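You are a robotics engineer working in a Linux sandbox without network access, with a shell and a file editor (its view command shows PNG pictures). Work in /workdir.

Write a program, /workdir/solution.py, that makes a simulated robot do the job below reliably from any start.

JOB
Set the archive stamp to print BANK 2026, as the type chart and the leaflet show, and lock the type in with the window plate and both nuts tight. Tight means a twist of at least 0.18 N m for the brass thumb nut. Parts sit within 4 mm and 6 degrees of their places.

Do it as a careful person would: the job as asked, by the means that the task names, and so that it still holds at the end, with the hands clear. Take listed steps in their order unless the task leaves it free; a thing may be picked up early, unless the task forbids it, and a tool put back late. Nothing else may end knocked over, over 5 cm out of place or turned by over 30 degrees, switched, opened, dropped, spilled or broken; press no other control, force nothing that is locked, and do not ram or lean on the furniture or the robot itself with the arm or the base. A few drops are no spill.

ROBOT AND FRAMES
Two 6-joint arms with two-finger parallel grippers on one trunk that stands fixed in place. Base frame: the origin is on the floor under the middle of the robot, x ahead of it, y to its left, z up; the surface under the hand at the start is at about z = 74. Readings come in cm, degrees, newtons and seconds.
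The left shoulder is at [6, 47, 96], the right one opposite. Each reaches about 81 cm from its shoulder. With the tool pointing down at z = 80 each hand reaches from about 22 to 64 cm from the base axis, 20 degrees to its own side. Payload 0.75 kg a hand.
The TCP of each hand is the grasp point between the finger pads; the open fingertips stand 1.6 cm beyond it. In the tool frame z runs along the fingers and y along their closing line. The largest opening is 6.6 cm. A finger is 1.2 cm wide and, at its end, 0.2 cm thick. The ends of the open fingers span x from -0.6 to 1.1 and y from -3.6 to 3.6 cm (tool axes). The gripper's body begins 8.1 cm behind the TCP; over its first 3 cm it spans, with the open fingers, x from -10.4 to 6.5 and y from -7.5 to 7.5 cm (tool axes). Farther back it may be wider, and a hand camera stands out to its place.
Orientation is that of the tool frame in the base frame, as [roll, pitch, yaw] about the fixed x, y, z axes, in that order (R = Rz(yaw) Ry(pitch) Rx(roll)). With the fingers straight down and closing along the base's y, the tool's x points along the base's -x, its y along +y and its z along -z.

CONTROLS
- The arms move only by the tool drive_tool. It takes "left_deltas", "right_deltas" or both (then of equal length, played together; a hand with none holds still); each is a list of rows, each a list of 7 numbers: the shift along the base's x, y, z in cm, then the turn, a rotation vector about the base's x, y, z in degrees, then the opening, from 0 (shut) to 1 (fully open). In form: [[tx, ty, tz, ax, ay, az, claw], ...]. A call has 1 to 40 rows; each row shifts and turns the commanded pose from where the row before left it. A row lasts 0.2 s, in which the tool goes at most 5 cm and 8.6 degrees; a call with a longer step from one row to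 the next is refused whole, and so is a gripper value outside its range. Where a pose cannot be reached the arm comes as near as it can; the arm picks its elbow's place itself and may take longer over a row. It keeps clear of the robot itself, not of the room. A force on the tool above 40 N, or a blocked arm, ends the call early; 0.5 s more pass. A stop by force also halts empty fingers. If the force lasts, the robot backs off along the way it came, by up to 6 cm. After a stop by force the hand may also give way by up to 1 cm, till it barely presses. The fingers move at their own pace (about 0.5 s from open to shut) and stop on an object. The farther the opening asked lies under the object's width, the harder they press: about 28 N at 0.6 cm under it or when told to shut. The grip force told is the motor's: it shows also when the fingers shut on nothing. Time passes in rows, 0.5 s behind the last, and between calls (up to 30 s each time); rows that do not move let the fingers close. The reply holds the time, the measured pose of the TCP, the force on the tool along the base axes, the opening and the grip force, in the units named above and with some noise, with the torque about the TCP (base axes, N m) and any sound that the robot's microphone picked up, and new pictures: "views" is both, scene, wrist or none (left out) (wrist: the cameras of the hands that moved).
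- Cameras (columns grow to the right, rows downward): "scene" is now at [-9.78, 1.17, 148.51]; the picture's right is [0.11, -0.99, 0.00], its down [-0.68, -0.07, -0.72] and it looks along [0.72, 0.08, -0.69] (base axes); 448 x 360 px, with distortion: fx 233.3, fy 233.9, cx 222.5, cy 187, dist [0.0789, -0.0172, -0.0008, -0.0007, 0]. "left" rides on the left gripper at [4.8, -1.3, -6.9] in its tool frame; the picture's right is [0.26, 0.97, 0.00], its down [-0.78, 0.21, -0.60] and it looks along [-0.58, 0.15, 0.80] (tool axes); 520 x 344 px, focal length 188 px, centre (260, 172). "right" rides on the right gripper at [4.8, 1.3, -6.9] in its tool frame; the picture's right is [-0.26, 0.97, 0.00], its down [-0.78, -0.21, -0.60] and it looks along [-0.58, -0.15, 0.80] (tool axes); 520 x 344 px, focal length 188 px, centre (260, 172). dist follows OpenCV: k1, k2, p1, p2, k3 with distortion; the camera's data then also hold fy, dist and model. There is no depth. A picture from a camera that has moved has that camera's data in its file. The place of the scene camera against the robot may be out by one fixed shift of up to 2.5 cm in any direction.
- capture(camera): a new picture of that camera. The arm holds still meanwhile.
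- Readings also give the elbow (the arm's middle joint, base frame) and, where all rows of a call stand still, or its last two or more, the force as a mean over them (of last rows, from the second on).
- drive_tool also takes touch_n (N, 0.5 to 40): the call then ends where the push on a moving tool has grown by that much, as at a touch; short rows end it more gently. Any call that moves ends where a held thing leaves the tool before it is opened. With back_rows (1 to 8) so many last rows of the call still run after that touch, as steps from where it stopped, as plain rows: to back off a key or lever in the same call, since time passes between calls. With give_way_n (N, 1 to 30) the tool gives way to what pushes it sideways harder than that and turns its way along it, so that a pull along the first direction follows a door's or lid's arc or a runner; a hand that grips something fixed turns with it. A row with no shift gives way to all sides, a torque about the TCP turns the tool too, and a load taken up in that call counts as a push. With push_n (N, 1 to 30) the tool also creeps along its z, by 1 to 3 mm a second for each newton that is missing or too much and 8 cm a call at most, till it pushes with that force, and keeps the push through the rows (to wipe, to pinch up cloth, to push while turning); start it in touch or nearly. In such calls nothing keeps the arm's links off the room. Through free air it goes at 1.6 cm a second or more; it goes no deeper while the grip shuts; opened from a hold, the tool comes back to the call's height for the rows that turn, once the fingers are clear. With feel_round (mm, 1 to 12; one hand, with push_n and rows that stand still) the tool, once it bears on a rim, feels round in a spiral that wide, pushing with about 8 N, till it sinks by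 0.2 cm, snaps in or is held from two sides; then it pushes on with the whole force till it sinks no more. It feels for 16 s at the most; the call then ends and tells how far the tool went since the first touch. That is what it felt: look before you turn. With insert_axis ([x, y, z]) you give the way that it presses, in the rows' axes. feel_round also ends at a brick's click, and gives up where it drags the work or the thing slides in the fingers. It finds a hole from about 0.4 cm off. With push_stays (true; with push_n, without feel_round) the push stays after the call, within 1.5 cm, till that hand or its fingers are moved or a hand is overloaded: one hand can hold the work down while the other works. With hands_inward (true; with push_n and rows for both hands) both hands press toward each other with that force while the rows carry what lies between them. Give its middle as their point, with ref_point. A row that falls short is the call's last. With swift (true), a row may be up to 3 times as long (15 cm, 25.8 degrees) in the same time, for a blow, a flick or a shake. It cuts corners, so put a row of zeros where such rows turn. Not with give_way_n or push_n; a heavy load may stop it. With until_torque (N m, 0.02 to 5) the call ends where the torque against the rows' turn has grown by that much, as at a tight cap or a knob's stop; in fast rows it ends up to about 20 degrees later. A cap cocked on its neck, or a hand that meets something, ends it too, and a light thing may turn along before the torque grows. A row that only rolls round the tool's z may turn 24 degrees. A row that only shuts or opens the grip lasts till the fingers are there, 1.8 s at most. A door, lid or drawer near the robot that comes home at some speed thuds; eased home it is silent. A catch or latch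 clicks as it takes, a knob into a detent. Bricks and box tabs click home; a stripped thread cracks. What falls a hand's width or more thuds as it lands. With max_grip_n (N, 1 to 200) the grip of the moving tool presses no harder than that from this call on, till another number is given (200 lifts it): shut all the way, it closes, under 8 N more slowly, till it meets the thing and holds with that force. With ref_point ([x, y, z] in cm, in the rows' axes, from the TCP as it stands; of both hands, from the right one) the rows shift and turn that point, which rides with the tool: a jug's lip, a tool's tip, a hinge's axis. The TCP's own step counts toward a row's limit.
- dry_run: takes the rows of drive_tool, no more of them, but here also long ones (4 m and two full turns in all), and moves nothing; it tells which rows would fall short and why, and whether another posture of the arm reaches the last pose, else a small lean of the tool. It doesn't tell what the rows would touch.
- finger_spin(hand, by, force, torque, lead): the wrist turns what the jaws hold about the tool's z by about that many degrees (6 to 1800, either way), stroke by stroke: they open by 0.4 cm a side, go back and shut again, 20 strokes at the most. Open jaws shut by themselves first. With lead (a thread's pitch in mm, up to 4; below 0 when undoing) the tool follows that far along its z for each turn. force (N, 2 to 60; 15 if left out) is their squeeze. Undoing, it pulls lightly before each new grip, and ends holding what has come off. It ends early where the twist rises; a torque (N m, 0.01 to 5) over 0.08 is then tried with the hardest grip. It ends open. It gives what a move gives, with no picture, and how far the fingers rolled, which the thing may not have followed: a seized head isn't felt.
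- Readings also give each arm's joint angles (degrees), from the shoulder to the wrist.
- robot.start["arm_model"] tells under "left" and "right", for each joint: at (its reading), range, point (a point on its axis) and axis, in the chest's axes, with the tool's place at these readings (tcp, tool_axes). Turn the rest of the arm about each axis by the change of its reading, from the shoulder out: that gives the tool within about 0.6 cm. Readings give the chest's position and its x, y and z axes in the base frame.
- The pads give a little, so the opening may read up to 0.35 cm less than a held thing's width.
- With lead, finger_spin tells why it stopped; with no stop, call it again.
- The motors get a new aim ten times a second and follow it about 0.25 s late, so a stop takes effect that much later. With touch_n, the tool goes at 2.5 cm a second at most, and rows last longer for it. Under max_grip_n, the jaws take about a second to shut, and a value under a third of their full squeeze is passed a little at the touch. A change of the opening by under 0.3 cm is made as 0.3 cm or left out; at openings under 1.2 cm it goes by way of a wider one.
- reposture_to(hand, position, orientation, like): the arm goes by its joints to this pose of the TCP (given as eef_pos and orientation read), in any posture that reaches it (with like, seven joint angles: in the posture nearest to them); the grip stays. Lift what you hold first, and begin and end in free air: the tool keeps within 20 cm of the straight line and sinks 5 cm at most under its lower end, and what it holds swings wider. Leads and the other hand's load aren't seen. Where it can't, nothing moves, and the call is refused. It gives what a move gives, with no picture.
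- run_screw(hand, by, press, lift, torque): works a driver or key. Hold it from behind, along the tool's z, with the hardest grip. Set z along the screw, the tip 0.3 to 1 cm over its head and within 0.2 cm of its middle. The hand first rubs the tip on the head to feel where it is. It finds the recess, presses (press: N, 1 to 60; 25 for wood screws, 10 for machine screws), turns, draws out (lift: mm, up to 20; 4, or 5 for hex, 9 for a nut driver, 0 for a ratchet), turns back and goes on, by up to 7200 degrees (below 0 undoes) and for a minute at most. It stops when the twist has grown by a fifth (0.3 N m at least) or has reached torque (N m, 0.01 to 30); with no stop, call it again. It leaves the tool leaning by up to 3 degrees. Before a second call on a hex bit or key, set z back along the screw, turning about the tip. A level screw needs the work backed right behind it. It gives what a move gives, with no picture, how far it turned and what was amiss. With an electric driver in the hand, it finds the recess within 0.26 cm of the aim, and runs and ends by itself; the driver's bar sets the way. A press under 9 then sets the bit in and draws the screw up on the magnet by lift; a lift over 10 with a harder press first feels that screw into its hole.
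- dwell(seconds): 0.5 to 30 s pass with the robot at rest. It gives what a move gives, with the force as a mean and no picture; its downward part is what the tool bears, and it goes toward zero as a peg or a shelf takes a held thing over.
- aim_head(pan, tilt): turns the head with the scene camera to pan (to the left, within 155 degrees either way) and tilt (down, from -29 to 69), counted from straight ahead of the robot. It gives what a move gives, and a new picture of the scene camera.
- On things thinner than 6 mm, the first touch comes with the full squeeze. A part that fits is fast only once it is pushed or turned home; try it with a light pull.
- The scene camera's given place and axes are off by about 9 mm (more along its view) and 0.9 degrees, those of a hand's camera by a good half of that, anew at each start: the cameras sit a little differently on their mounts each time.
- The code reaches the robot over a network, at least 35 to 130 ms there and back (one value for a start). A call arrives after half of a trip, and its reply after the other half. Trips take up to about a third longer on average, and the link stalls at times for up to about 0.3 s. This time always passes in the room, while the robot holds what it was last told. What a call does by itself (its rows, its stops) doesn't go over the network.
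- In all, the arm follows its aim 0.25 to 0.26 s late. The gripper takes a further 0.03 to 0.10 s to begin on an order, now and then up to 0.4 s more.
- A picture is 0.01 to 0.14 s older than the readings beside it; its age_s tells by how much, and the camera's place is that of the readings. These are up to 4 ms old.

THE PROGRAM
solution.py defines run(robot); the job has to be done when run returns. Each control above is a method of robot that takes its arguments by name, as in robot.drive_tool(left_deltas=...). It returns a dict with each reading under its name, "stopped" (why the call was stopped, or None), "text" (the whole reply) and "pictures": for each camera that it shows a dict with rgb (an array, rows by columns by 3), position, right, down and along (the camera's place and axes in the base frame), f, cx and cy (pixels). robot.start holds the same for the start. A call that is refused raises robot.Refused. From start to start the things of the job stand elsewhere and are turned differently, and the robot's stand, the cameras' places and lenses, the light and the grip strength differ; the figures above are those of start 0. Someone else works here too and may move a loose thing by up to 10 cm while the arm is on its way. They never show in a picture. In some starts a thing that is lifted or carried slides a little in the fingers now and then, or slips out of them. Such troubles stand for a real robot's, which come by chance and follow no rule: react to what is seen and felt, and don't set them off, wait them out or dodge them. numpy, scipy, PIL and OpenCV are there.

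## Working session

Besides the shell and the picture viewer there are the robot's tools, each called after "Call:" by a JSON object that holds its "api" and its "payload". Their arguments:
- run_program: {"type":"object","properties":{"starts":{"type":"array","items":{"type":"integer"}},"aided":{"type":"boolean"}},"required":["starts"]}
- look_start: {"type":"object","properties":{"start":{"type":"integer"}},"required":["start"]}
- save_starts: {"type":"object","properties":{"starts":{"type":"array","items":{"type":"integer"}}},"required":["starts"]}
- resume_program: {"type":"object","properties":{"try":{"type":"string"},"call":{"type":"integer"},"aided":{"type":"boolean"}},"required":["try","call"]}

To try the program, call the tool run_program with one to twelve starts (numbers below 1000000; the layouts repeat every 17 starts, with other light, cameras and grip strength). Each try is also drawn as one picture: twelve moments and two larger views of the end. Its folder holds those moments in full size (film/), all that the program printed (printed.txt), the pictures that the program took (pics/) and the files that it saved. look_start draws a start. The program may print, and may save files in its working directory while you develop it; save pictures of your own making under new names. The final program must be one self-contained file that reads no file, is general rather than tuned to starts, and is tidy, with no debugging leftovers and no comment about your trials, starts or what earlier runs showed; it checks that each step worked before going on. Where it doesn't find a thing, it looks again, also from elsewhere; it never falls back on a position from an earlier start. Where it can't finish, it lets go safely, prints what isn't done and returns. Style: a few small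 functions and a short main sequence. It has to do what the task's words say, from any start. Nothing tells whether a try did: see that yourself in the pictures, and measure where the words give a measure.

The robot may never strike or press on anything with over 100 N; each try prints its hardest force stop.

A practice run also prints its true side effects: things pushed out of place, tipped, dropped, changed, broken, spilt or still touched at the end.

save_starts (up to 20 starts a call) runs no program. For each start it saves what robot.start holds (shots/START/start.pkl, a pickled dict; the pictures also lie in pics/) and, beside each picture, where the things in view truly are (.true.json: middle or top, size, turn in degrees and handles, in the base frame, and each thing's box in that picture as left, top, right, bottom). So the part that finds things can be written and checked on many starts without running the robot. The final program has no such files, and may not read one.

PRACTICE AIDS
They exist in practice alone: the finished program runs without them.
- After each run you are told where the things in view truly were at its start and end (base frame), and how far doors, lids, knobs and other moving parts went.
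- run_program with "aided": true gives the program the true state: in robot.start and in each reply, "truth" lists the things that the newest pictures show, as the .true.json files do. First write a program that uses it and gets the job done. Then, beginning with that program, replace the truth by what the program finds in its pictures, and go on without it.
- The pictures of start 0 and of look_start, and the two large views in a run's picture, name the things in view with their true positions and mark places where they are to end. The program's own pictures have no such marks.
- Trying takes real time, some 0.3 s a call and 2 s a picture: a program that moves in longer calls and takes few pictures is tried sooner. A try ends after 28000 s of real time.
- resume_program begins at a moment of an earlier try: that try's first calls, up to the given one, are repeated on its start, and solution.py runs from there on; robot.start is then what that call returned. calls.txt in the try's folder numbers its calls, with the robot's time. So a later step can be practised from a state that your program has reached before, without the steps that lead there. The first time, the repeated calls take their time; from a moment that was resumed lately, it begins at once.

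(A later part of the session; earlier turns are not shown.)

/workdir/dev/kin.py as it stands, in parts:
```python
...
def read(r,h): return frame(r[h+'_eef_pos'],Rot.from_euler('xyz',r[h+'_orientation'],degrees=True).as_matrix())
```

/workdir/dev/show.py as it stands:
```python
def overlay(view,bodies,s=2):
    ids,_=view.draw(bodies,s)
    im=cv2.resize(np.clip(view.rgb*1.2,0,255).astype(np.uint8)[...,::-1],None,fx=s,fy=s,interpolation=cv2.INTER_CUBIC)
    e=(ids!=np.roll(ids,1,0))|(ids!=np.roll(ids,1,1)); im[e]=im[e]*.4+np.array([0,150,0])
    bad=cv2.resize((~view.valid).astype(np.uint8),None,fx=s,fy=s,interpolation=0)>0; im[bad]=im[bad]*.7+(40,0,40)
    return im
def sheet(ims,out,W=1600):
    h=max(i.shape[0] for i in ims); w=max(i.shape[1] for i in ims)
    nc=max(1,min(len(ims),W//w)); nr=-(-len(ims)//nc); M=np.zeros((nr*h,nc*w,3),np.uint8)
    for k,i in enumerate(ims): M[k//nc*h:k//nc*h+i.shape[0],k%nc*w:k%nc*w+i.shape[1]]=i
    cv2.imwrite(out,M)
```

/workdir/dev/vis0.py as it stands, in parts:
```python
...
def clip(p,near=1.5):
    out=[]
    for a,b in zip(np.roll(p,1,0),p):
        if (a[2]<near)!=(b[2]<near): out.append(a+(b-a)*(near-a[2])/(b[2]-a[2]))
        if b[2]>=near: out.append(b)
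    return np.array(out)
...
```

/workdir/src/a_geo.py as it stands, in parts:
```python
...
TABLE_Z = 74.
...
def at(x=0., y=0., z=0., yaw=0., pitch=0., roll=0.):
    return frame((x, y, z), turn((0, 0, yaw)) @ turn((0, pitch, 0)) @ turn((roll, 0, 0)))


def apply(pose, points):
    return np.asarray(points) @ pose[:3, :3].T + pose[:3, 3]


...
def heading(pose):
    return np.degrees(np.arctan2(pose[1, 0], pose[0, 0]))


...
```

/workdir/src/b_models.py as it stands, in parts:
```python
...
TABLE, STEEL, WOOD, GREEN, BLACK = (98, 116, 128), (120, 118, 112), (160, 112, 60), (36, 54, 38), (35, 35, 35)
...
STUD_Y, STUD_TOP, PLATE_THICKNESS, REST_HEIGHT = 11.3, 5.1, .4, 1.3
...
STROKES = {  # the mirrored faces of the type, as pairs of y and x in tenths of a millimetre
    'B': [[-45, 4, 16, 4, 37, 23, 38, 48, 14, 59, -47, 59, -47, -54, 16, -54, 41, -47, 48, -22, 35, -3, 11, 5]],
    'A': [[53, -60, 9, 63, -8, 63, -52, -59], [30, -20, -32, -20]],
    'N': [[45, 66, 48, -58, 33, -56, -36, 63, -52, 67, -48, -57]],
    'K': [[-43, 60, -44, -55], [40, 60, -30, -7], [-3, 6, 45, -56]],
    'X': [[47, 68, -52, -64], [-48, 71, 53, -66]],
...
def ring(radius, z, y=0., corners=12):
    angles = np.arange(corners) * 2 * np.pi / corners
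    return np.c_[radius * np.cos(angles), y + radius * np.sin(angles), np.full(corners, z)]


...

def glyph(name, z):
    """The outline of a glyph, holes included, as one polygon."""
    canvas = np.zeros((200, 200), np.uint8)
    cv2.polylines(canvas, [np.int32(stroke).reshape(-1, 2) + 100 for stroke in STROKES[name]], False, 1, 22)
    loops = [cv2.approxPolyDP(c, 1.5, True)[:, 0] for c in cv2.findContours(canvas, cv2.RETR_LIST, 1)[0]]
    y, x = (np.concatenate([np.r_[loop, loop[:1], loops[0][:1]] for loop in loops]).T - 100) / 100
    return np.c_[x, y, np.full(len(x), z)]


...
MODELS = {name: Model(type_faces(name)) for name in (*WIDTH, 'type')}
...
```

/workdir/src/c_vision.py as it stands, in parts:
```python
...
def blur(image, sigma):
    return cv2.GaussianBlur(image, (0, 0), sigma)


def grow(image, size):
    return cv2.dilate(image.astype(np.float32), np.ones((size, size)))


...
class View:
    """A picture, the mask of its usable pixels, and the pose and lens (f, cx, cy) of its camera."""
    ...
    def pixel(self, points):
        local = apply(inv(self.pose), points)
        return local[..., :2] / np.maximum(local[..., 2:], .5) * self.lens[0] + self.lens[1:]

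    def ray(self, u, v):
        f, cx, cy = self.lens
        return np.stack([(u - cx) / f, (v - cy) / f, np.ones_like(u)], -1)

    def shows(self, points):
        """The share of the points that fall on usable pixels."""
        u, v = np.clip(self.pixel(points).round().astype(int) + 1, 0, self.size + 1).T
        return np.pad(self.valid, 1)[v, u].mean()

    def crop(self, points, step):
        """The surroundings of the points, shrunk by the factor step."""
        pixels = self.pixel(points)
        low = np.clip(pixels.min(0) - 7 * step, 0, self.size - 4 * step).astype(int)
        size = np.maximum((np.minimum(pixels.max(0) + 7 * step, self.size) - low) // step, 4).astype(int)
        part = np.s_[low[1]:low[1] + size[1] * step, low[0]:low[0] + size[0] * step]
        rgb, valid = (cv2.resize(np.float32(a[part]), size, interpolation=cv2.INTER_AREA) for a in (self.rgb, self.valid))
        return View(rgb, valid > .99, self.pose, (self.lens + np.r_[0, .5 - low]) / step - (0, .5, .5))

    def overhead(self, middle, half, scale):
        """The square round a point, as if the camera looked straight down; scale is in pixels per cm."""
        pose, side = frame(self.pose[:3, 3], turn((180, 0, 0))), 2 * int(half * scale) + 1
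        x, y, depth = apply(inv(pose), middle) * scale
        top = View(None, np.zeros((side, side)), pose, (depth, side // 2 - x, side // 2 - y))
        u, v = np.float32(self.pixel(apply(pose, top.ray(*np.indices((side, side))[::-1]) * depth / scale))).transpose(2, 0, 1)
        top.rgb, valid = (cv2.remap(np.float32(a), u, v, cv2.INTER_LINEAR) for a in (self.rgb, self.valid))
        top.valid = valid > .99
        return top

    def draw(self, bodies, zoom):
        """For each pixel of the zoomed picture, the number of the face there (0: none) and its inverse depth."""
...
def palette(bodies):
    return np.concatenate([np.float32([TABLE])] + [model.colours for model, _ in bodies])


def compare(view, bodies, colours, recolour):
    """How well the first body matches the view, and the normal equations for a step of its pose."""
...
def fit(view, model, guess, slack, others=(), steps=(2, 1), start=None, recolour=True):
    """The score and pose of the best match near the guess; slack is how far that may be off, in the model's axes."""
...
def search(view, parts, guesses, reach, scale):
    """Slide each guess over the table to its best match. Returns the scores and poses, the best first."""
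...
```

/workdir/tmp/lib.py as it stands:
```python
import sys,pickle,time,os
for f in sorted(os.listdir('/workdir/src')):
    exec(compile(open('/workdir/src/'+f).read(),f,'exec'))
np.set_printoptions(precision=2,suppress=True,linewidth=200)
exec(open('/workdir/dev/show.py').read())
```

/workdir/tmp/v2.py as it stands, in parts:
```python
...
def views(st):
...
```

View /workdir/tmp/a.png

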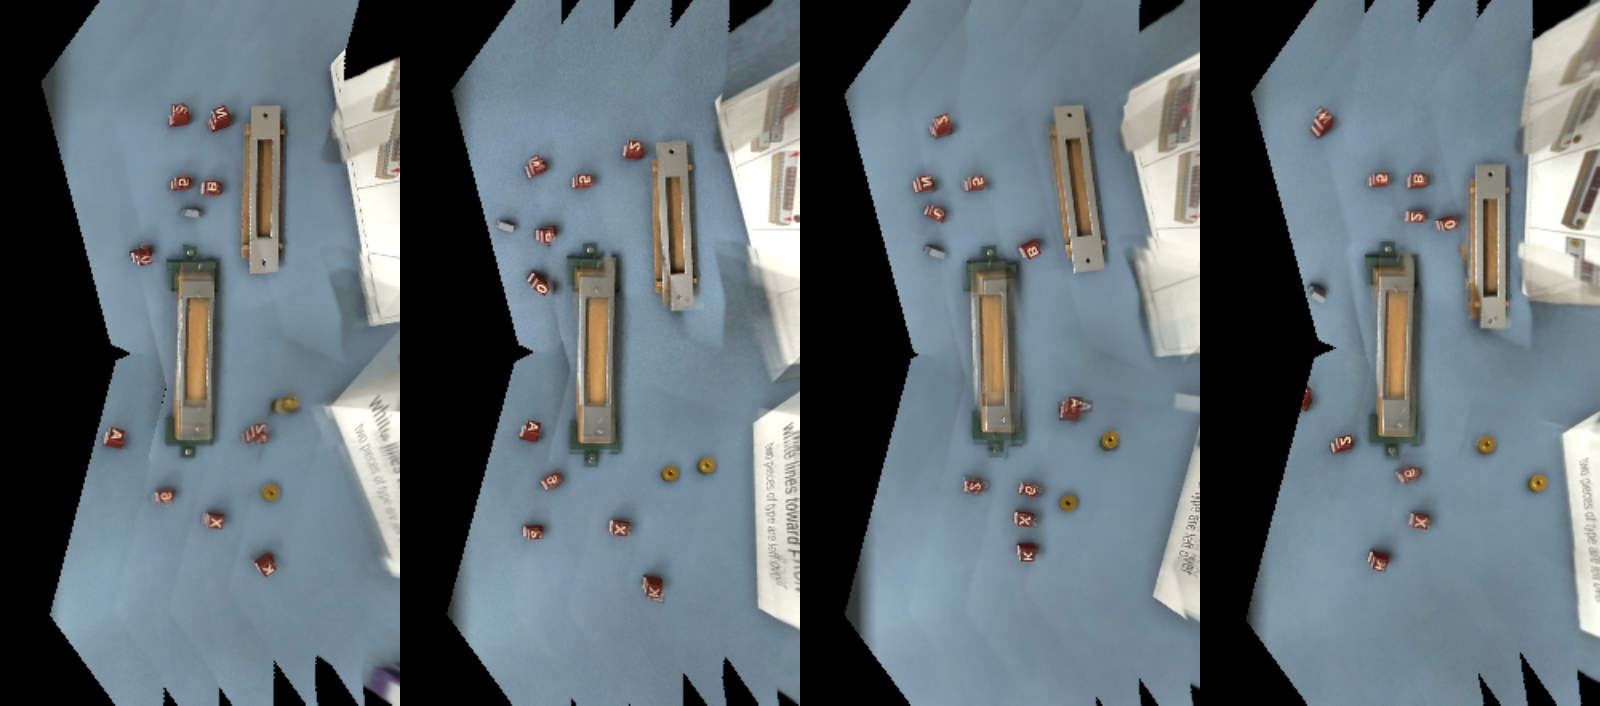

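```bash
cd /workdir && cat > src/c_where.py <<'E'


# ---------------------------------------------------------------- finding the things on the table

MIDDLE = np.array([45, 10, TABLE_Z + 1.5])  # of the part of the table that the hands can reach
LOOSE = (1.5, 1.5, .4, 2, 2, 15)  # how far a thing's guessed pose may be off


class Thing:
    def __init__(self, name, pose, score=0.):
        self.name, self.pose, self.score, self.model = name, pose, score, MODELS[name]

    @property
    def points(self):
        return apply(self.pose, self.model.points)

    def distance(self, places):
        """From places on the table to the thing's outline."""
        local = apply(inv(self.pose), places)[..., :2]
        return norm(np.maximum(abs(local) - abs(self.model.points[:, :2]).max(0), 0), axis=-1)


def mosaic(views):
    """One view of the table from far above; each place comes from the camera that stood most nearly over it."""
    total, weights = 0, 1e-6
    for view in views:
        top = view.overhead(MIDDLE, 55, 4)
        slant = norm(top.ray(*np.indices(top.valid.shape)[::-1]), axis=2)
        weight = (top.valid * blur(np.float32(top.valid), 2) ** 8 / slant ** 10)[..., None]
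        total, weights = total + top.rgb * weight, weights + weight
    return View(np.float32(total / weights), weights[..., 0] > 1e-4, at(*MIDDLE + (0, 0, 1000), roll=180), (4000, 220, 220))


def spots(top):
    """Small patches that are less blue than their surroundings: their places, and what their colour suggests."""
    red, green, blue = np.where(top.valid[..., None], top.rgb, np.float32(TABLE)).transpose(2, 0, 1)
    warmth = (red - blue) / (red + blue + 20)
    peaks = blur(warmth - cv2.morphologyEx(warmth, cv2.MORPH_OPEN, np.ones((23, 23))), 2.5)
    for v, u in zip(*np.nonzero((peaks == grow(peaks, 13)) & (peaks > .03))):
        r, g, b = (channel[v - 3:v + 4, u - 3:u + 4].mean() for channel in (red, green, blue))
        kind = 'spacer' if peaks[v, u] < .17 else 'nut' if g - b > .4 * (r - b) else 'type'
        yield apply(top.pose, top.ray(u, v) * 1000), kind


def recognise(view, kind, place, others=()):
    """The type, spacer or nut that best explains the view near a place."""
    yaws = {'type': range(0, 360, 15), 'spacer': range(-90, 90, 15), 'nut': [0]}[kind]
    guesses = [at(*place[:2], TABLE_Z, yaw) for yaw in yaws]
    found = []
    for _, pose in search(view, [(MODELS[kind], np.eye(4))], guesses, 1.5, 7)[:3]:
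        _, pose = fit(view, MODELS[kind], pose, LOOSE, others, steps=(1,))
        tries = [(name, pose @ at(yaw=yaw)) for name in STROKES for yaw in (0, 180)] if kind == 'type' else [(kind, pose)]
        _, pose, name = max(((*search(view, [(MODELS[name], np.eye(4))], [pose], .3, 10)[0], name) for name, pose in tries),
                            key=lambda match: match[0])
        score, pose = fit(view, MODELS[name], pose, LOOSE, others, steps=(1,), recolour=False)
        found.append(Thing(name, pose, score))
    return max(found, key=lambda thing: thing.score)


def find_things(views):
    top, things = mosaic(views), []
    for name, parts in (('block', [(MODELS['block'], at())]), ('plate', [(MODELS['plate'], at(z=REST_HEIGHT)), (MODELS['rest'], at())])):
        score, pose = search(top, parts, [at(*MIDDLE[:2], TABLE_Z, yaw) for yaw in range(-90, 90, 3)], 35, 3)[0]
        things.append(Thing(name, pose @ parts[0][1], score))
        top.valid &= things[-1].distance(apply(top.pose, top.ray(*np.indices(top.valid.shape)[::-1]) * 1000)) > (0 if name == 'block' else 1)
    for place, kind in spots(top):
        hull = apply(at(*place[:2], TABLE_Z), np.r_[ring(2, 0), ring(1.5, 2.6)])
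        nearest = sorted(views, key=lambda view: norm(view.pose[:3, 3] - place) / (view.shows(hull) ** 3 + .01))
        things.append(max((recognise(view, kind, place) for view in nearest[:2]), key=lambda thing: thing.score))
    return things
E
cat > tmp/v3.py <<'E'
exec(open('tmp/lib.py').read())
D=pickle.load(open('tmp/views.pkl','rb'))
for st,(V,tr) in D.items():
    V=[View(*v) for v in V]; t=time.time(); th=find_things(V); print(st,time.time()-t)
    for a in th:
        b=min(tr,key=lambda b:norm(b['centre'][:2]-a.pose[:2,3]))
        print('  %-6s %.2f'%(a.name,a.score),a.pose[:3,3],'%.0f'%heading(a.pose),'|',b['name'],a.pose[:2,3]-b['centre'][:2],'%.0f'%(heading(a.pose)-b['yaw']-90))
E
python tmp/v3.py
```

```text
1 17.652651071548462
  block  0.40 [45.33 10.   74.  ] -3 | stamp block [0.33 0.  ] -3
  plate  0.56 [56.   35.67 75.3 ] 0 | window plate [ 0.   -0.03] -1
  spacer 0.17 [66.92 53.33 73.97] -73 | letter n type [18.22  6.63] -96
  spacer 0.23 [76.95 50.47 73.91] -96 | leaflet [-2.75 12.57] -107
  spacer 0.28 [87.35 50.96 73.91] 12 | leaflet [ 7.65 13.06] 1
  spacer 0.07 [22.51 50.02 74.09] -91 | figure two type [-19.89   2.92] -100
  spacer 0.20 [99.64 50.43 73.95] 28 | leaflet [19.94 12.53] 17
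  spacer 0.32 [69.43 49.98 74.03] 8 | leaflet [-10.27  12.08] -3
  spacer 0.54 [84.85 50.09 73.95] 21 | leaflet [ 5.15 12.19] 10
  spacer 0.14 [94.38 49.09 73.94] 11 | leaflet [14.68 11.19] -0
  spacer 0.19 [75.74 48.9  73.94] 1 | leaflet [-3.96 11.  ] -10
  spacer 0.30 [83.31 48.3  73.9 ] -2 | leaflet [ 3.61 10.4 ] -13
  2      0.87 [43.01 47.34 73.56] 7 | figure two type [0.61 0.24] -2
  K      0.87 [50.15 47.13 73.44] 22 | letter n type [1.45 0.43] -1
  spacer 0.18 [78.31 44.53 74.05] 75 | leaflet [-1.39  6.63] 64
  spacer 0.28 [79.03 47.38 74.04] 77 | leaflet [-0.67  9.48] 66
  spacer 0.21 [66.28 45.59 74.11] -78 | window plate [10.28  9.89] -79
  nut    0.28 [98.59 44.58 73.61] -1 | leaflet [18.89  6.68] -12
  nut    0.33 [99.25 43.01 73.66] 3 | leaflet [19.55  5.11] -8
  spacer 0.48 [79.56 39.19 73.95] 15 | leaflet [-0.14  1.29] 4
  spacer 0.28 [76.4  38.15 73.91] -4 | leaflet [-3.3   0.25] -15
  5      0.86 [43.28 36.46 73.73] 2 | figure five type [ 0.28 -0.04] -2
  spacer 0.31 [86.47 35.3  73.95] 67 | leaflet [ 6.77 -2.6 ] 56
  B      0.88 [47.89 35.84 73.59] -3 | letter b type [0.19 0.04] -2
  spacer 0.39 [82.27 34.21 74.05] -102 | leaflet [ 2.57 -3.69] -113
  spacer 0.39 [82.27 34.21 74.06] -102 | leaflet [ 2.57 -3.69] -113
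  spacer 0.63 [45.09 31.39 73.93] -13 | type spacer [ 0.29 -0.51] -1
  spacer 0.37 [81.27 29.92 74.09] -100 | leaflet [ 1.57 -7.98] -111
  spacer 0.36 [81.09 27.93 74.  ] -101 | leaflet [ 1.39 -9.97] -112
  spacer 0.29 [84.22 25.47 74.16] 3 | leaflet [  4.52 -12.43] -8
  0      0.83 [37.67 26.02 73.59] 13 | figure nought type [0.47 0.72] -2
  spacer 0.31 [83.16 22.38 73.94] -11 | leaflet [  3.46 -15.52] -22
  spacer 0.29 [43.37 20.51 74.01] -90 | figure nought type [ 6.17 -4.79] -105
  spacer 0.30 [87.84 19.08 73.98] 3 | leaflet [  8.14 -18.82] -8
  spacer 0.27 [98.61 16.85 73.95] -70 | leaflet [ 18.91 -21.05] -81
  spacer 0.26 [93.81 13.77 73.94] -27 | type chart [13.21 22.87] -53
  spacer 0.22 [72.82 14.69 74.05] -10 | brass thumb nut [12.22 12.79] -221
  spacer 0.24 [91.31 13.11 73.99] 57 | type chart [10.71 22.21] 31
  spacer 0.05 [81.36 13.73 73.91] -10 | type chart [ 0.76 22.83] -36
  spacer 0.24 [87.1   8.4  73.91] 1 | type chart [ 6.5 17.5] -25
  spacer 0.52 [79.82  6.49 73.98] 17 | type chart [-0.78 15.59] -9
  nut    0.81 [60.77  1.83 72.91] -5 | brass thumb nut [ 0.17 -0.07] -216
  spacer 0.29 [66.12  1.95 74.03] 25 | brass thumb nut [5.52 0.05] -186
  spacer 0.33 [85.56  1.95 74.06] 11 | type chart [ 4.96 11.05] -15
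  spacer 0.22 [87.79  0.12 73.95] 34 | type chart [7.19 9.22] 8
  spacer 0.32 [98.82 -1.01 73.99] 19 | type chart [18.22  8.09] -7
  spacer 0.17 [82.07 -1.4  74.04] -5 | type chart [1.47 7.7 ] -31
  2      0.88 [54.93 -2.45 74.23] 14 | figure two type [-0.47  0.65] 1
  A      0.84 [32.67 -3.33 74.2 ] -11 | letter a type [-0.53  0.47] -1
  spacer 0.48 [88.79 -4.65 74.43] -68 | type chart [8.19 4.45] -94
  spacer 0.12 [83.54 -4.25 73.95] 10 | type chart [2.94 4.85] -16
  spacer 0.21 [ 84.7  -11.04  73.93] -74 | type chart [ 4.1  -1.94] -100
  spacer 0.35 [91.67 -9.29 74.21] 12 | type chart [11.07 -0.19] -14
  spacer 0.11 [100.5  -12.61  73.98] 31 | type chart [19.9  -3.51] 5
  nut    0.89 [ 57.52 -11.62  73.23] -11 | brass thumb nut [-0.18  0.48] -195
  6      0.85 [ 40.52 -12.26  74.  ] 10 | figure six type [-0.68  0.34] -1
  spacer 0.18 [ 86.54 -14.4   73.94] 38 | type chart [ 5.94 -5.3 ] 12
  spacer 0.35 [ 91.84 -14.93  74.52] -68 | type chart [11.24 -5.83] -94
  X      0.85 [ 48.41 -16.28  73.41] -8 | letter x type [-0.59  0.22] -1
  spacer 0.32 [ 94.44 -16.74  73.75] -26 | type chart [13.84 -7.64] -52
  spacer 0.19 [ 88.05 -18.9   73.96] 39 | type chart [ 7.45 -9.8 ] 13
  spacer 0.33 [ 93.41 -19.82  74.46] -75 | type chart [ 12.81 -10.72] -101
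  spacer 0.18 [ 89.65 -23.21  73.92] 26 | type chart [  9.05 -14.11] 0
  K      0.82 [ 56.37 -23.58  72.62] 31 | letter k type [-0.53 -0.18] -4
  spacer 0.42 [ 95.05 -21.48  73.91] -61 | type chart [ 14.45 -12.38] -87
  spacer 0.19 [ 89.06 -24.59  73.95] -61 | type chart [  8.46 -15.49] -87
  spacer 0.49 [ 95.45 -25.32  74.31] -79 | type chart [ 14.85 -16.22] -105
  spacer 0.33 [ 94.69 -29.91  73.92] -3 | type chart [ 14.09 -20.81] -29
  spacer 0.35 [ 92.6  -34.13  73.91] 46 | type chart [ 12.   -25.03] 20
  spacer 0.41 [ 91.65 -33.96  74.04] -66 | type chart [ 11.05 -24.86] -92
2 17.577523708343506
  block  0.46 [45.33  9.33 74.  ] 0 | stamp block [ 0.33 -0.67] 0
  plate  0.53 [57.67 30.33 75.3 ] 3 | window plate [-0.13  0.83] -1
  spacer 0.17 [82.98 57.5  74.03] 28 | leaflet [ 4.08 25.7 ] 11
  spacer 0.24 [93.96 56.12 74.  ] 69 | leaflet [15.06 24.32] 52
  spacer 0.13 [22.83 50.87 74.04] -92 | letter n type [-12.77  12.17] -115
  spacer 0.34 [74.72 51.68 74.07] 83 | leaflet [-4.18 19.88] 66
  spacer 0.16 [93.57 50.02 74.06] 11 | leaflet [14.67 18.22] -6
  spacer 0.27 [64.37 47.98 74.  ] 43 | figure two type [13.47  6.78] 49
  spacer 0.31 [76.94 47.7  73.91] 73 | leaflet [-1.96 15.9 ] 56
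  spacer 0.32 [73.7  44.07 74.05] 77 | leaflet [-5.2  12.27] 60
  spacer 0.38 [71.25 43.63 74.1 ] 90 | leaflet [-7.65 11.83] 73
  spacer 0.50 [79.15 42.04 74.11] 23 | leaflet [ 0.25 10.24] 6
  2      0.87 [52.11 40.93 74.04] -8 | figure two type [ 1.21 -0.27] -2
  spacer 0.39 [74.66 38.77 74.07] -95 | leaflet [-4.24  6.97] -112
  N      0.86 [36.31 38.99 73.91] 20 | letter n type [0.71 0.29] -3
  spacer 0.43 [77.31 37.96 73.75] -92 | leaflet [-1.59  6.16] -109
  5      0.87 [43.81 36.47 73.87] 1 | figure five type [ 0.81 -0.03] -3
  spacer 0.34 [76.79 34.07 73.9 ] 86 | leaflet [-2.11  2.27] 69
  spacer 0.39 [74.33 32.66 74.02] 87 | leaflet [-4.57  0.86] 70
  nut    0.32 [97.12 30.81 73.86] 6 | leaflet [18.22 -0.99] -11
  nut    0.35 [100.08  33.47  73.74] 19 | leaflet [21.18  1.67] 2
  spacer 0.48 [78.31 30.85 73.93] -2 | leaflet [-0.59 -0.95] -19
  spacer 0.43 [31.47 29.76 74.41] -18 | type spacer [0.17 0.36] -3
  B      0.85 [38.   28.3  73.68] 3 | letter b type [0.3 0. ] -3
  spacer 0.27 [84.16 27.   74.09] -20 | leaflet [ 5.26 -4.8 ] -37
  spacer 0.36 [55.38 26.57 74.54] -88 | window plate [-2.42 -2.93] -92
  spacer 0.41 [81.12 25.72 74.09] -99 | leaflet [ 2.22 -6.08] -116
  spacer 0.22 [44.43 25.3  73.93] -90 | letter b type [ 6.73 -3.  ] -96
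  spacer 0.31 [84.53 23.64 73.72] 77 | leaflet [ 5.63 -8.16] 60
  spacer 0.31 [55.35 20.06 74.18] -79 | window plate [-2.45 -9.44] -83
  0      0.87 [36.8  20.45 73.42] -33 | figure nought type [ 0.   -0.15] -3
  spacer 0.19 [82.66 22.12 73.89] 15 | leaflet [ 3.76 -9.68] -2
  spacer 0.19 [87.63 20.69 73.92] 66 | leaflet [  8.73 -11.11] 49
  spacer 0.13 [96.18 15.76 73.53] 14 | leaflet [ 17.28 -16.04] -3
  spacer 0.28 [91.91 15.61 74.14] -12 | leaflet [ 13.01 -16.19] -29
  spacer 0.23 [90.77 17.28 74.06] 33 | leaflet [ 11.87 -14.52] 16
  spacer 0.24 [49.01 15.41 74.16] -91 | stamp block [4.01 5.41] -91
  spacer 0.48 [91.42 14.8  74.29] 27 | leaflet [ 12.52 -17.  ] 10
  spacer 0.25 [72.54  5.91 74.09] -68 | brass thumb nut [ 9.04 12.41] -279
  spacer 0.14 [78.88  4.16 73.92] -30 | type chart [-0.72 18.46] -30
  spacer 0.17 [92.55  1.22 73.91] -26 | type chart [12.95 15.52] -26
  spacer 0.51 [89.33 -0.32 73.93] -12 | type chart [ 9.73 13.98] -12
  spacer 0.19 [83.61 -0.13 74.  ] -41 | type chart [ 4.01 14.17] -41
  spacer 0.25 [87.78 -0.65 74.06] -73 | type chart [ 8.18 13.65] -73
  A      0.85 [35.63 -1.8  73.08] -13 | letter a type [ 0.53 -0.7 ] 1
  spacer 0.10 [95.82 -2.06 73.95] -10 | type chart [16.22 12.24] -10
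  spacer 0.19 [94.44 -9.05 74.03] -1 | type chart [14.84  5.25] -1
  nut    0.86 [64.56 -7.63 73.72] 3 | brass thumb nut [ 1.06 -1.13] -208
  spacer 0.26 [94.72 -9.07 73.98] 3 | type chart [15.12  5.23] 3
  spacer 0.23 [83.74 -7.   74.72] 97 | type chart [4.14 7.3 ] 97
  spacer 0.26 [100.82 -10.09  74.1 ] -7 | type chart [21.22  4.21] -7
  nut    0.89 [57.99 -8.68 73.12] 3 | brass thumb nut [ 0.59 -0.78] -208
  spacer 0.30 [ 90.2  -10.85  73.97] 3 | type chart [10.6   3.45] 3
  spacer 0.33 [ 89.88 -10.95  74.12] 2 | type chart [10.28  3.35] 2
  6      0.89 [ 39.   -10.    73.59] 28 | figure six type [ 0.6 -0.9] 1
  spacer 0.17 [ 81.08 -10.28  73.85] -89 | type chart [1.48 4.02] -89
  spacer 0.33 [ 96.79 -13.3   73.99] 7 | type chart [17.19  1.  ] 7
  spacer 0.14 [ 81.37 -15.31  73.85] -79 | type chart [ 1.77 -1.01] -79
  spacer 0.26 [ 87.27 -17.68  74.24] -31 | type chart [ 7.67 -3.38] -31
  X      0.85 [ 49.56 -17.49  73.81] -6 | letter x type [ 0.56 -0.99] 1
  2      0.84 [ 35.47 -18.26  73.55] 3 | figure two type [ 0.27 -1.16] -0
  spacer 0.09 [ 95.58 -18.03  73.97] -41 | type chart [15.98 -3.73] -41
  spacer 0.31 [ 88.14 -17.46  73.98] -1 | type chart [ 8.54 -3.16] -1
  spacer 0.21 [ 79.85 -19.96  73.79] 2 | type chart [ 0.25 -5.66] 2
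  spacer 0.18 [ 84.79 -18.86  73.96] 1 | type chart [ 5.19 -4.56] 1
  spacer 0.09 [ 99.02 -24.34  74.01] -31 | type chart [ 19.42 -10.04] -31
  spacer 0.33 [ 88.22 -23.31  73.97] -14 | type chart [ 8.62 -9.01] -14
  spacer 0.25 [ 87.93 -26.37  74.18] 15 | type chart [  8.33 -12.07] 15
  K      0.87 [ 54.3  -26.59  74.13] -11 | letter k type [-0.1  -0.89] -0
  spacer 0.10 [ 97.59 -26.8   74.04] 11 | type chart [ 17.99 -12.5 ] 11
  spacer 0.22 [ 84.86 -30.27  74.  ] 7 | type chart [  5.26 -15.97] 7
  spacer 0.10 [ 22.35 -30.82  74.05] -89 | figure two type [-12.85 -13.72] -92
  spacer 0.37 [ 93.11 -31.91  74.09] -80 | type chart [ 13.51 -17.61] -80
  spacer 0.28 [ 90.07 -32.65  73.85] -26 | type chart [ 10.47 -18.35] -26
  spacer 0.16 [ 85.31 -37.34  73.94] -12 | type chart [  5.71 -23.04] -12
6 14.333297491073608
  block  0.45 [45.   10.67 74.  ] 3 | stamp block [0.   0.67] 3
  plate  0.53 [58.33 35.67 75.3 ] 6 | window plate [-0.57 -0.63] 1
  spacer 0.19 [93.27 58.99 73.92] 27 | leaflet [12.97 27.99] 17
  spacer 0.07 [85.54 56.13 73.93] -45 | leaflet [ 5.24 25.13] -55
  spacer 0.22 [77.04 54.55 73.77] 54 | leaflet [-3.26 23.55] 44
  spacer 0.18 [75.4  53.34 74.  ] 16 | leaflet [-4.9  22.34] 6
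  spacer 0.19 [97.34 51.62 73.95] -9 | leaflet [17.04 20.62] -19
  spacer 0.26 [76.07 47.52 73.84] 84 | leaflet [-4.23 16.52] 74
  2      0.90 [37.06 46.15 73.28] 21 | figure two type [-1.14  0.45] 4
  spacer 0.22 [63.86 43.08 74.01] -83 | window plate [4.96 6.78] -88
  spacer 0.30 [73.29 43.98 74.03] 81 | leaflet [-7.01 12.98] 71
  spacer 0.38 [54.77 44.04 74.1 ] -83 | window plate [-4.13  7.74] -88
  spacer 0.38 [55.09 41.53 73.77] -84 | window plate [-3.81  5.23] -89
  spacer 0.51 [80.17 42.13 74.05] 24 | leaflet [-0.13 11.13] 14
  spacer 0.35 [75.82 38.97 73.99] -96 | leaflet [-4.48  7.97] -106
  N      0.88 [34.3  36.45 73.76] 15 | letter n type [-0.8   0.05] 3
  5      0.89 [42.46 36.92 73.28] 6 | figure five type [-0.54  0.42] 2
  spacer 0.32 [77.93 34.54 73.8 ] 84 | leaflet [-2.37  3.54] 74
  nut    0.40 [101.27  33.92  74.23] 9 | leaflet [20.97  2.92] -1
  spacer 0.35 [75.3  32.98 74.01] 86 | leaflet [-5.    1.98] 76
  0      0.86 [36.1  31.83 73.77] -22 | figure nought type [-0.5   0.03] 3
  spacer 0.49 [79.26 31.43 73.94] 3 | leaflet [-1.04  0.43] -7
  spacer 0.26 [85.29 27.85 74.01] -18 | leaflet [ 4.99 -3.15] -28
  spacer 0.39 [82.3  26.48 74.02] 80 | leaflet [ 2.   -4.52] 70
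  B      0.89 [50.09 27.3  73.34] 27 | letter b type [-1.01  0.7 ] 3
  spacer 0.64 [35.08 26.02 74.15] -24 | type spacer [-1.22  0.32] -1
  spacer 0.22 [67.35 23.43 73.99] 84 | leaflet [-12.95  -7.57] 74
  spacer 0.44 [84.12 23.16 73.93] 24 | leaflet [ 3.82 -7.84] 14
  spacer 0.26 [47.97 22.27 73.96] -84 | letter b type [-3.13 -4.33] -108
  spacer 0.44 [83.79 22.97 74.04] 10 | leaflet [ 3.49 -8.03] 0
  spacer 0.31 [87.62 21.03 73.75] 3 | leaflet [ 7.32 -9.97] -7
  spacer 0.32 [83.77 19.93 74.18] -73 | leaflet [  3.47 -11.07] -83
  spacer 0.22 [84.82 15.91 74.01] 45 | leaflet [  4.52 -15.09] 35
  spacer 0.40 [85.98 13.2  74.13] 6 | leaflet [  5.68 -17.8 ] -4
  spacer 0.05 [88.83  7.05 73.95] 15 | type chart [ 7.73 22.25] 30
  spacer 0.12 [91.95  4.85 73.98] 21 | type chart [10.85 20.05] 36
  spacer 0.24 [73.95  3.25 73.97] -1 | brass thumb nut [11.45  7.25] -162
  spacer 0.17 [80.37  1.85 74.09] 72 | type chart [-0.73 17.05] 87
  A      0.91 [57.41  1.49 74.76] -2 | letter a type [1.11 0.89] 0
  spacer 0.23 [98.72 -0.21 74.19] 10 | type chart [17.62 14.99] 25
  nut    0.86 [64.4  -3.42 74.73] -17 | brass thumb nut [1.9  0.58] -178
  spacer 0.22 [91.59 -4.26 73.96] -20 | type chart [10.49 10.94] -5
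  spacer 0.32 [96.83 -5.63 74.32] 72 | type chart [15.73  9.57] 87
  spacer 0.31 [101.16  -9.07  74.38] -0 | type chart [20.06  6.13] 15
  spacer 0.23 [89.59 -8.41 73.89] 74 | type chart [8.49 6.79] 89
  2      0.88 [ 42.26 -11.    73.46] -7 | figure two type [1.06 0.5 ] -0
  6      0.87 [ 51.1  -11.41  74.12] -18 | figure six type [1.3  0.59] 0
  nut    0.92 [ 57.29 -13.52  73.94] -3 | brass thumb nut [1.29 0.38] -160
  X      0.87 [ 50.26 -15.95  74.28] -6 | letter x type [1.26 0.55] 1
  spacer 0.11 [ 88.51 -17.12  73.95] -38 | type chart [ 7.41 -1.92] -23
  spacer 0.31 [ 94.02 -18.65  74.08] -2 | type chart [12.92 -3.45] 13
  spacer 0.23 [ 96.03 -18.93  73.87] -13 | type chart [14.93 -3.73] 2
  K      0.86 [ 50.32 -21.24  74.25] 2 | letter k type [0.82 0.36] -0
  spacer 0.17 [ 85.91 -21.77  73.86] 65 | type chart [ 4.81 -6.57] 80
  spacer 0.29 [ 92.38 -24.56  74.09] -17 | type chart [11.28 -9.36] -2
  spacer 0.17 [ 85.13 -24.38  73.86] -97 | type chart [ 4.03 -9.18] -82
  spacer 0.22 [ 97.31 -24.11  74.15] -50 | type chart [16.21 -8.91] -35
  spacer 0.25 [ 91.96 -26.28  74.29] 26 | type chart [ 10.86 -11.08] 41
  spacer 0.24 [ 72.36 -28.16  74.01] -43 | type chart [ -8.74 -12.96] -28
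  spacer 0.26 [ 90.38 -30.2   74.31] -11 | type chart [  9.28 -15.  ] 4
  spacer 0.30 [ 92.23 -31.6   74.3 ] -29 | type chart [ 11.13 -16.4 ] -14
  A      0.32 [ 95.59 -30.49  74.06] 79 | type chart [ 14.49 -15.29] 94
  spacer 0.10 [ 23.45 -31.74  74.06] -89 | figure two type [-17.75 -20.24] -82
  spacer 0.18 [ 88.77 -35.14  73.89] -36 | type chart [  7.67 -19.94] -21
  spacer 0.13 [ 84.96 -33.85  73.95] -6 | type chart [  3.86 -18.65] 9
9 13.099958181381226
  block  0.48 [45.33 10.33 74.  ] 0 | stamp block [0.33 0.33] 0
  plate  0.51 [60.33 26.33 75.3 ] 0 | window plate [-0.27  0.13] -2
  nut    0.18 [76.05 56.47 73.43] -3 | leaflet [-0.35 17.17] -2
  spacer 0.09 [94.84 57.84 73.94] 28 | leaflet [18.44 18.54] 29
  spacer 0.57 [84.99 54.57 73.84] 20 | leaflet [ 8.59 15.27] 21
  spacer 0.21 [67.13 55.58 74.03] -77 | leaflet [-9.27 16.28] -76
  nut    0.29 [93.24 49.79 73.58] -24 | leaflet [16.84 10.49] -23
  spacer 0.24 [75.74 50.79 73.95] 69 | leaflet [-0.66 11.49] 70
  spacer 0.35 [78.58 50.75 73.79] 66 | leaflet [ 2.18 11.45] 67
  spacer 0.54 [99.29 50.59 74.18] 10 | leaflet [22.89 11.29] 11
  nut    0.39 [91.16 49.22 73.9 ] -1 | leaflet [14.76  9.92] 0
  spacer 0.21 [64.58 46.61 74.01] 78 | leaflet [-11.82   7.31] 79
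  N      0.87 [34.04 45.95 73.98] 41 | letter n type [0.14 0.85] -1
  spacer 0.38 [74.95 43.99 73.89] 21 | leaflet [-1.45  4.69] 22
  spacer 0.26 [72.37 42.09 74.08] -0 | leaflet [-4.03  2.79] 1
  spacer 0.32 [78.04 41.33 73.88] -3 | leaflet [1.64 2.03] -2
  spacer 0.36 [76.67 40.48 73.98] 70 | leaflet [0.27 1.18] 71
  spacer 0.36 [102.26  40.23  74.  ] 54 | leaflet [25.86  0.93] 55
  spacer 0.40 [78.4  37.82 73.95] 73 | leaflet [ 2.   -1.48] 74
  5      0.87 [43.15 36.9  73.49] 2 | figure five type [0.15 0.4 ] -2
  B      0.88 [49.07 36.79 73.6 ] 3 | letter b type [0.07 0.39] -2
  spacer 0.41 [73.75 32.59 74.19] -108 | leaflet [-2.65 -6.71] -107
  spacer 0.41 [73.76 32.56 74.18] -108 | leaflet [-2.64 -6.74] -107
  2      0.88 [48.5  31.28 73.86] -2 | figure two type [-0.4   0.38] -1
  0      0.83 [53.97 29.99 73.19] 16 | figure nought type [0.07 0.09] -2
  spacer 0.26 [75.14 27.15 73.83] -15 | leaflet [ -1.26 -12.15] -14
  spacer 0.19 [65.74 25.76 74.11] -93 | window plate [ 5.14 -0.44] -95
  nut    0.29 [56.94 24.66 73.48] -21 | window plate [-3.66 -1.54] -23
  spacer 0.24 [42.26 24.52 73.91] 12 | figure two type [-6.64 -6.38] 13
  spacer 0.43 [77.26 23.37 73.95] -91 | leaflet [  0.86 -15.93] -90
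  spacer 0.59 [57.52 20.03 74.11] -88 | window plate [-3.08 -6.17] -90
  spacer 0.22 [65.38 19.02 73.93] -11 | window plate [ 4.78 -7.18] -13
  spacer 0.67 [33.37 18.67 73.62] -32 | type spacer [-0.53  0.37] -3
  spacer 0.22 [78.27 19.48 73.93] 21 | window plate [17.67 -6.72] 19
  spacer 0.20 [70.18 19.75 73.93] 58 | window plate [ 9.58 -6.45] 56
  spacer 0.36 [57.46 18.18 74.3 ] 86 | window plate [-3.14 -8.02] 84
  spacer 0.26 [100.74  17.69  74.02] -45 | leaflet [ 24.34 -21.61] -44
  spacer 0.43 [95.   16.85 74.2 ] -92 | leaflet [ 18.6  -22.45] -91
  spacer 0.16 [87.15 12.72 73.91] -13 | leaflet [ 10.75 -26.58] -12
  spacer 0.19 [94.12  2.7  73.92] 21 | type chart [12.92 19.6 ] 13
  A      0.84 [30.84  3.6  73.65] -34 | letter a type [0.54 0.8 ] -2
  spacer 0.25 [97.91  2.07 73.99] 12 | type chart [16.71 18.97] 4
  spacer 0.42 [91.87 -0.49 74.41] -84 | type chart [10.67 16.41] -92
  spacer 0.30 [92.51 -3.08 74.09] 75 | type chart [11.31 13.82] 67
  spacer 0.51 [84.39 -0.41 73.94] -16 | type chart [ 3.19 16.49] -24
  spacer 0.10 [98.94 -0.04 74.04] 13 | type chart [17.74 16.86] 5
  spacer 0.23 [70.36 -2.8  74.03] 24 | brass thumb nut [2.96 7.6 ] -122
  2      0.87 [37.24 -4.11 73.79] 14 | figure two type [0.54 0.39] -1
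  nut    0.86 [60.17 -4.55 73.6 ] -3 | brass thumb nut [ 0.87 -0.15] -178
  spacer 0.17 [85.76 -5.57 74.58] -83 | type chart [ 4.56 11.33] -91
  spacer 0.38 [93.52 -7.88 74.11] 76 | type chart [12.32  9.02] 68
  spacer 0.16 [100.47  -7.62  74.01] 9 | type chart [19.27  9.28] 1
  6      0.88 [47.76 -9.03 74.  ] 22 | figure six type [0.46 0.17] -1
  spacer 0.40 [93.42 -9.31 74.35] 91 | type chart [12.22  7.59] 83
  spacer 0.15 [ 85.62 -10.21  73.95] -20 | type chart [4.42 6.69] -28
  nut    0.87 [ 68.41 -10.23  73.8 ] 0 | brass thumb nut [1.01 0.17] -146
  spacer 0.35 [ 93.45 -12.99  74.13] 71 | type chart [12.25  3.91] 63
  spacer 0.48 [ 93.41 -14.48  74.47] -84 | type chart [12.21  2.42] -92
  spacer 0.21 [ 86.99 -14.87  73.94] -61 | type chart [5.79 2.03] -69
  X      0.87 [ 49.41 -16.4   73.9 ] -8 | letter x type [0.41 0.1 ] -1
  spacer 0.33 [ 92.72 -18.95  74.22] 1 | type chart [11.52 -2.05] -7
  spacer 0.20 [ 87.45 -19.79  73.95] 63 | type chart [ 6.25 -2.89] 55
  K      0.83 [ 42.89 -22.78  73.6 ] -17 | letter k type [0.19 0.02] -2
  spacer 0.33 [ 96.5  -20.5   73.73] 33 | type chart [15.3 -3.6] 25
  spacer 0.40 [ 92.25 -22.06  74.18] -73 | type chart [11.05 -5.16] -81
  spacer 0.18 [ 87.03 -23.63  73.96] 21 | type chart [ 5.83 -6.73] 13
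  spacer 0.23 [ 89.6  -30.06  73.95] 22 | type chart [  8.4  -13.16] 14
  spacer 0.39 [ 95.69 -29.5   74.14] -76 | type chart [ 14.49 -12.6 ] -84
  spacer 0.13 [ 21.94 -31.84  74.01] -90 | letter k type [-20.76  -9.04] -75
  spacer 0.34 [ 95.14 -32.39  74.6 ] 90 | type chart [ 13.94 -15.49] 82
  spacer 0.09 [ 78.19 -34.24  74.02] 17 | type chart [ -3.01 -17.34] 9
  spacer 0.17 [ 86.6  -33.73  74.01] -20 | type chart [  5.4  -16.83] -28
```

```bash
cd /workdir && python - <<'E'
import re
s=open('src/b_models.py').read()
s=s.replace('''def glyph(name, z):
    """The outline of a glyph, holes included, as one polygon."""
    canvas = np.zeros((200, 200), np.uint8)
    cv2.polylines(canvas, [np.int32(stroke).reshape(-1, 2) + 100 for stroke in STROKES[name]], False, 1, 22)
    loops = [cv2.approxPolyDP(c, 1.5, True)[:, 0] for c in cv2.findContours(canvas, cv2.RETR_LIST, 1)[0]]
''','''def glyph_picture(name):
    strokes = [np.int32(stroke).reshape(-1, 2) + 100 for stroke in STROKES[name]]
    return cv2.polylines(np.zeros((200, 200), np.uint8), strokes, False, 1, 22)


def glyph(name, z):
    """The outline of a glyph, holes included, as one polygon."""
    loops = [cv2.approxPolyDP(c, 1.5, True)[:, 0] for c in cv2.findContours(glyph_picture(name), cv2.RETR_LIST, 1)[0]]
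''')
open('src/b_models.py','w').write(s)
s=open('src/c_vision.py').read()
s=s.replace('''    def shows(self''','''    def rays(self):
        return self.ray(*np.indices(self.valid.shape)[::-1])

    def sample(self, points):
        """The colours at a grid of points, and which of them are usable."""
        pixels = np.float32(self.pixel(points))
        rgb, valid = (cv2.remap(np.float32(a), pixels, None, cv2.INTER_LINEAR) for a in (self.rgb, self.valid))
        return rgb, valid > .99

    def shows(self''')
a=s.index("        u, v = np.float32(self.pixel(apply(pose, top.ray"); b=s.index("        return top")
s=s[:a]+"        top.rgb, top.valid = self.sample(apply(pose, top.rays() * depth / scale))\n"+s[b:]
a=s.index("        u, v = np.clip(self.pixel(points).round()"); b=s.index("    def crop")
s=s[:a]+"        return self.sample(points[None])[1].mean()\n\n"+s[b:]
open('src/c_vision.py','w').write(s)
s=open('src/c_where.py').read()
s=s[:s.index('def mosaic')]+'''def mosaic(views):
    """One view of the table from far above; each place comes from the camera that stood most nearly over it."""
    total, weights = 0, 1e-6
    for view in views:
        top = view.overhead(MIDDLE, 55, 4)
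        weight = (top.valid * blur(np.float32(top.valid), 2) ** 8 / norm(top.rays(), axis=2) ** 10)[..., None]
        total, weights = total + top.rgb * weight, weights + weight
    return View(np.float32(total / weights), weights[..., 0] > 1e-4, at(*MIDDLE + (0, 0, 1000), roll=180), (4000, 220, 220))


def spots(top):
    """Small patches in the mosaic that are less blue than the table round them: their places, and the likely kind."""
    red, green, blue = np.where(top.valid[..., None], top.rgb, np.float32(TABLE)).transpose(2, 0, 1)
    warmth = (red - blue) / (red + blue + 20)
    ground = cv2.morphologyEx(warmth, cv2.MORPH_OPEN, np.ones((23, 23)))
    peaks, places = blur(warmth - ground, 2.5), apply(top.pose, top.rays() * 1000)
    for v, u in zip(*np.nonzero((peaks == grow(peaks, 13)) & (peaks > .03) & (ground < -.07) & (places[..., 0] < 76))):
        r, g, b = (channel[v - 3:v + 4, u - 3:u + 4].mean() for channel in (red, green, blue))
        yield places[v, u], 'spacer' if peaks[v, u] < .17 else 'nut' if g - b > .4 * (r - b) else 'type'


def read_face(view, pose):
    """The glyph that best matches the face of a type, and how well."""
    x, y = np.mgrid[-1.1:1.11:.1, -.9:.91:.1]
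    face = view.sample(apply(pose, np.dstack([x, y, np.full_like(x, 2.6)])))[0][..., 1]
    signs = {name: blur(np.float32(glyph_picture(name)), 8)[10:191:10, 30:171:10] for name in STROKES}
    return max((cv2.matchTemplate(face, sign, cv2.TM_CCOEFF_NORMED).max(), name) for name, sign in signs.items())


def recognise(view, kind, place, others=()):
    """The type, spacer or nut that best explains the view near a place."""
    yaws = {'type': range(0, 360, 15), 'spacer': range(-90, 90, 15), 'nut': [0]}[kind]
    found = []
    for _, pose in search(view, [(MODELS[kind], at())], [at(*place[:2], TABLE_Z, yaw) for yaw in yaws], 1.5, 7)[:3]:
        _, pose = fit(view, MODELS[kind], pose, LOOSE, others, steps=(1,))
        legible, name = read_face(view, pose) if kind == 'type' else (1, kind)
        score, pose = fit(view, MODELS[name], pose, LOOSE, others, steps=(1,), recolour=False)
        found.append(Thing(name, pose, score * legible))
    return max(found, key=lambda thing: thing.score)


def find_things(views):
    top, things = mosaic(views), []
    for name, parts in (('block', [(MODELS['block'], at())]), ('plate', [(MODELS['plate'], at(z=REST_HEIGHT)), (MODELS['rest'], at())])):
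        score, pose = search(top, parts, [at(*MIDDLE[:2], TABLE_Z, yaw) for yaw in range(-90, 90, 3)], 35, 3)[0]
        things.append(Thing(name, pose @ parts[0][1], score))
        top.valid &= things[-1].distance(apply(top.pose, top.rays() * 1000)) > (0 if name == 'block' else 1)
    for place, kind in spots(top):
        hull = apply(at(*place[:2], TABLE_Z), np.r_[ring(2, 0), ring(1.5, 2.6)])
        nearest = sorted(views, key=lambda view: norm(view.pose[:3, 3] - place) / (view.shows(hull) ** 3 + .01))
        things.append(max((recognise(view, kind, place) for view in nearest[:2]), key=lambda thing: thing.score))
    return things
'''
open('src/c_where.py','w').write(s)
E
cat > tmp/v3.py <<'E'
exec(open('tmp/lib.py').read())
D=pickle.load(open('tmp/views.pkl','rb')); ims=[]
_rec=recognise
def recognise(v,k,p,o=()):
    t=_rec(v,k,p,o); t.view=v; return t
for st,(V,tr) in D.items():
    V=[View(*v) for v in V]; t=time.time(); th=find_things(V); print(st,'%.1fs'%(time.time()-t),end=' ')
    for a in th:
        b=min(tr,key=lambda b:norm(b['centre'][:2]-a.pose[:2,3]))
        print('%s:%.2f(%s)'%(a.name,a.score,b['name'].split()[1][:3] if norm(b['centre'][:2]-a.pose[:2,3])<2.5 else '--'),end=' ')
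        if a.name=='spacer' and 'spacer' in b['name'] or a.name in 'NK':
            c=a.view.crop(a.points,1); bod=[(a.model,a.pose)]; col=palette(bod)
            for k in range(5): compare(c,bod,col,True)
            if a.name=='spacer': print('\n',np.unique(c.draw(bod,1)[0]),col[np.unique(c.draw(bod,1)[0])].round().astype(int).tolist())
            ims+=[cv2.resize(np.uint8(np.clip(c.rgb*1.2,0,255))[...,::-1],None,fx=4,fy=4,interpolation=cv2.INTER_CUBIC),overlay(c,bod,4)]
    print()
sheet(ims,'tmp/a.png')
E
python tmp/v3.py
```

```text
1 5.1s block:0.40(blo) plate:0.56(pla) spacer:0.17(--) spacer:0.06(--) spacer:0.32(--) 2:0.82(two) N:0.83(n) spacer:0.20(--) 5:0.81(fiv) B:0.84(b) spacer:0.63(spa) 
 [ 0  1  3  4  7  9 10] [[78, 92, 102], [89, 91, 91], [57, 60, 63], [85, 87, 86], [113, 114, 112], [66, 67, 69], [80, 82, 81]]
0:0.79(nou) spacer:0.29(--) spacer:0.23(--) nut:0.81(thu) spacer:0.29(--) 2:0.80(two) A:0.79(a) nut:0.89(thu) 6:0.81(six) X:0.79(x) K:0.78(k) 
2 4.9s block:0.46(blo) plate:0.53(pla) spacer:0.11(--) spacer:0.27(--) 2:0.82(two) N:0.80(n) 5:0.84(fiv) spacer:0.43(spa) 
 [ 0  1  3  6  7  9 12] [[89, 104, 116], [98, 102, 105], [84, 83, 79], [17, 14, 7], [137, 138, 138], [83, 85, 84], [7, 6, 6]]
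B:0.83(b) spacer:0.34(--) spacer:0.20(--) spacer:0.31(--) 0:0.84(nou) spacer:0.24(--) spacer:0.26(--) A:0.83(a) nut:0.86(thu) nut:0.89(thu) 6:0.86(six) X:0.80(x) 2:0.79(two) K:0.84(k) spacer:0.11(--) 
6 4.9s block:0.45(blo) plate:0.53(pla) 2:0.83(two) spacer:0.21(--) spacer:0.38(--) spacer:0.38(--) N:0.82(n) 5:0.84(fiv) 0:0.84(nou) B:0.82(b) spacer:0.64(spa) 
 [ 0  1  4  5  7 10 11] [[94, 111, 124], [88, 89, 88], [87, 92, 96], [37, 40, 40], [148, 152, 151], [105, 110, 113], [60, 62, 61]]
spacer:0.22(--) spacer:0.25(--) spacer:0.24(--) A:0.87(a) nut:0.86(thu) 2:0.82(two) 6:0.79(six) nut:0.92(thu) X:0.82(x) K:0.79(k) spacer:0.24(--) spacer:0.10(--) 
9 5.1s block:0.48(blo) plate:0.51(pla) nut:0.21(--) spacer:0.22(--) spacer:0.21(--) N:0.83(n) 5:0.84(fiv) B:0.83(b) 2:0.85(two) 0:0.80(nou) spacer:0.21(--) nut:0.28(--) spacer:0.18(--) spacer:0.59(--) spacer:0.67(spa) 
 [ 0  1  3  6  7  9 12] [[91, 108, 118], [106, 109, 109], [64, 69, 72], [36, 37, 35], [137, 140, 139], [81, 85, 86], [49, 50, 49]]
spacer:0.36(--) 2:0.19(a) spacer:0.23(--) 2:0.82(two) nut:0.86(thu) 6:0.85(six) nut:0.87(thu) X:0.82(x) K:0.80(k) spacer:0.08(--) 
```

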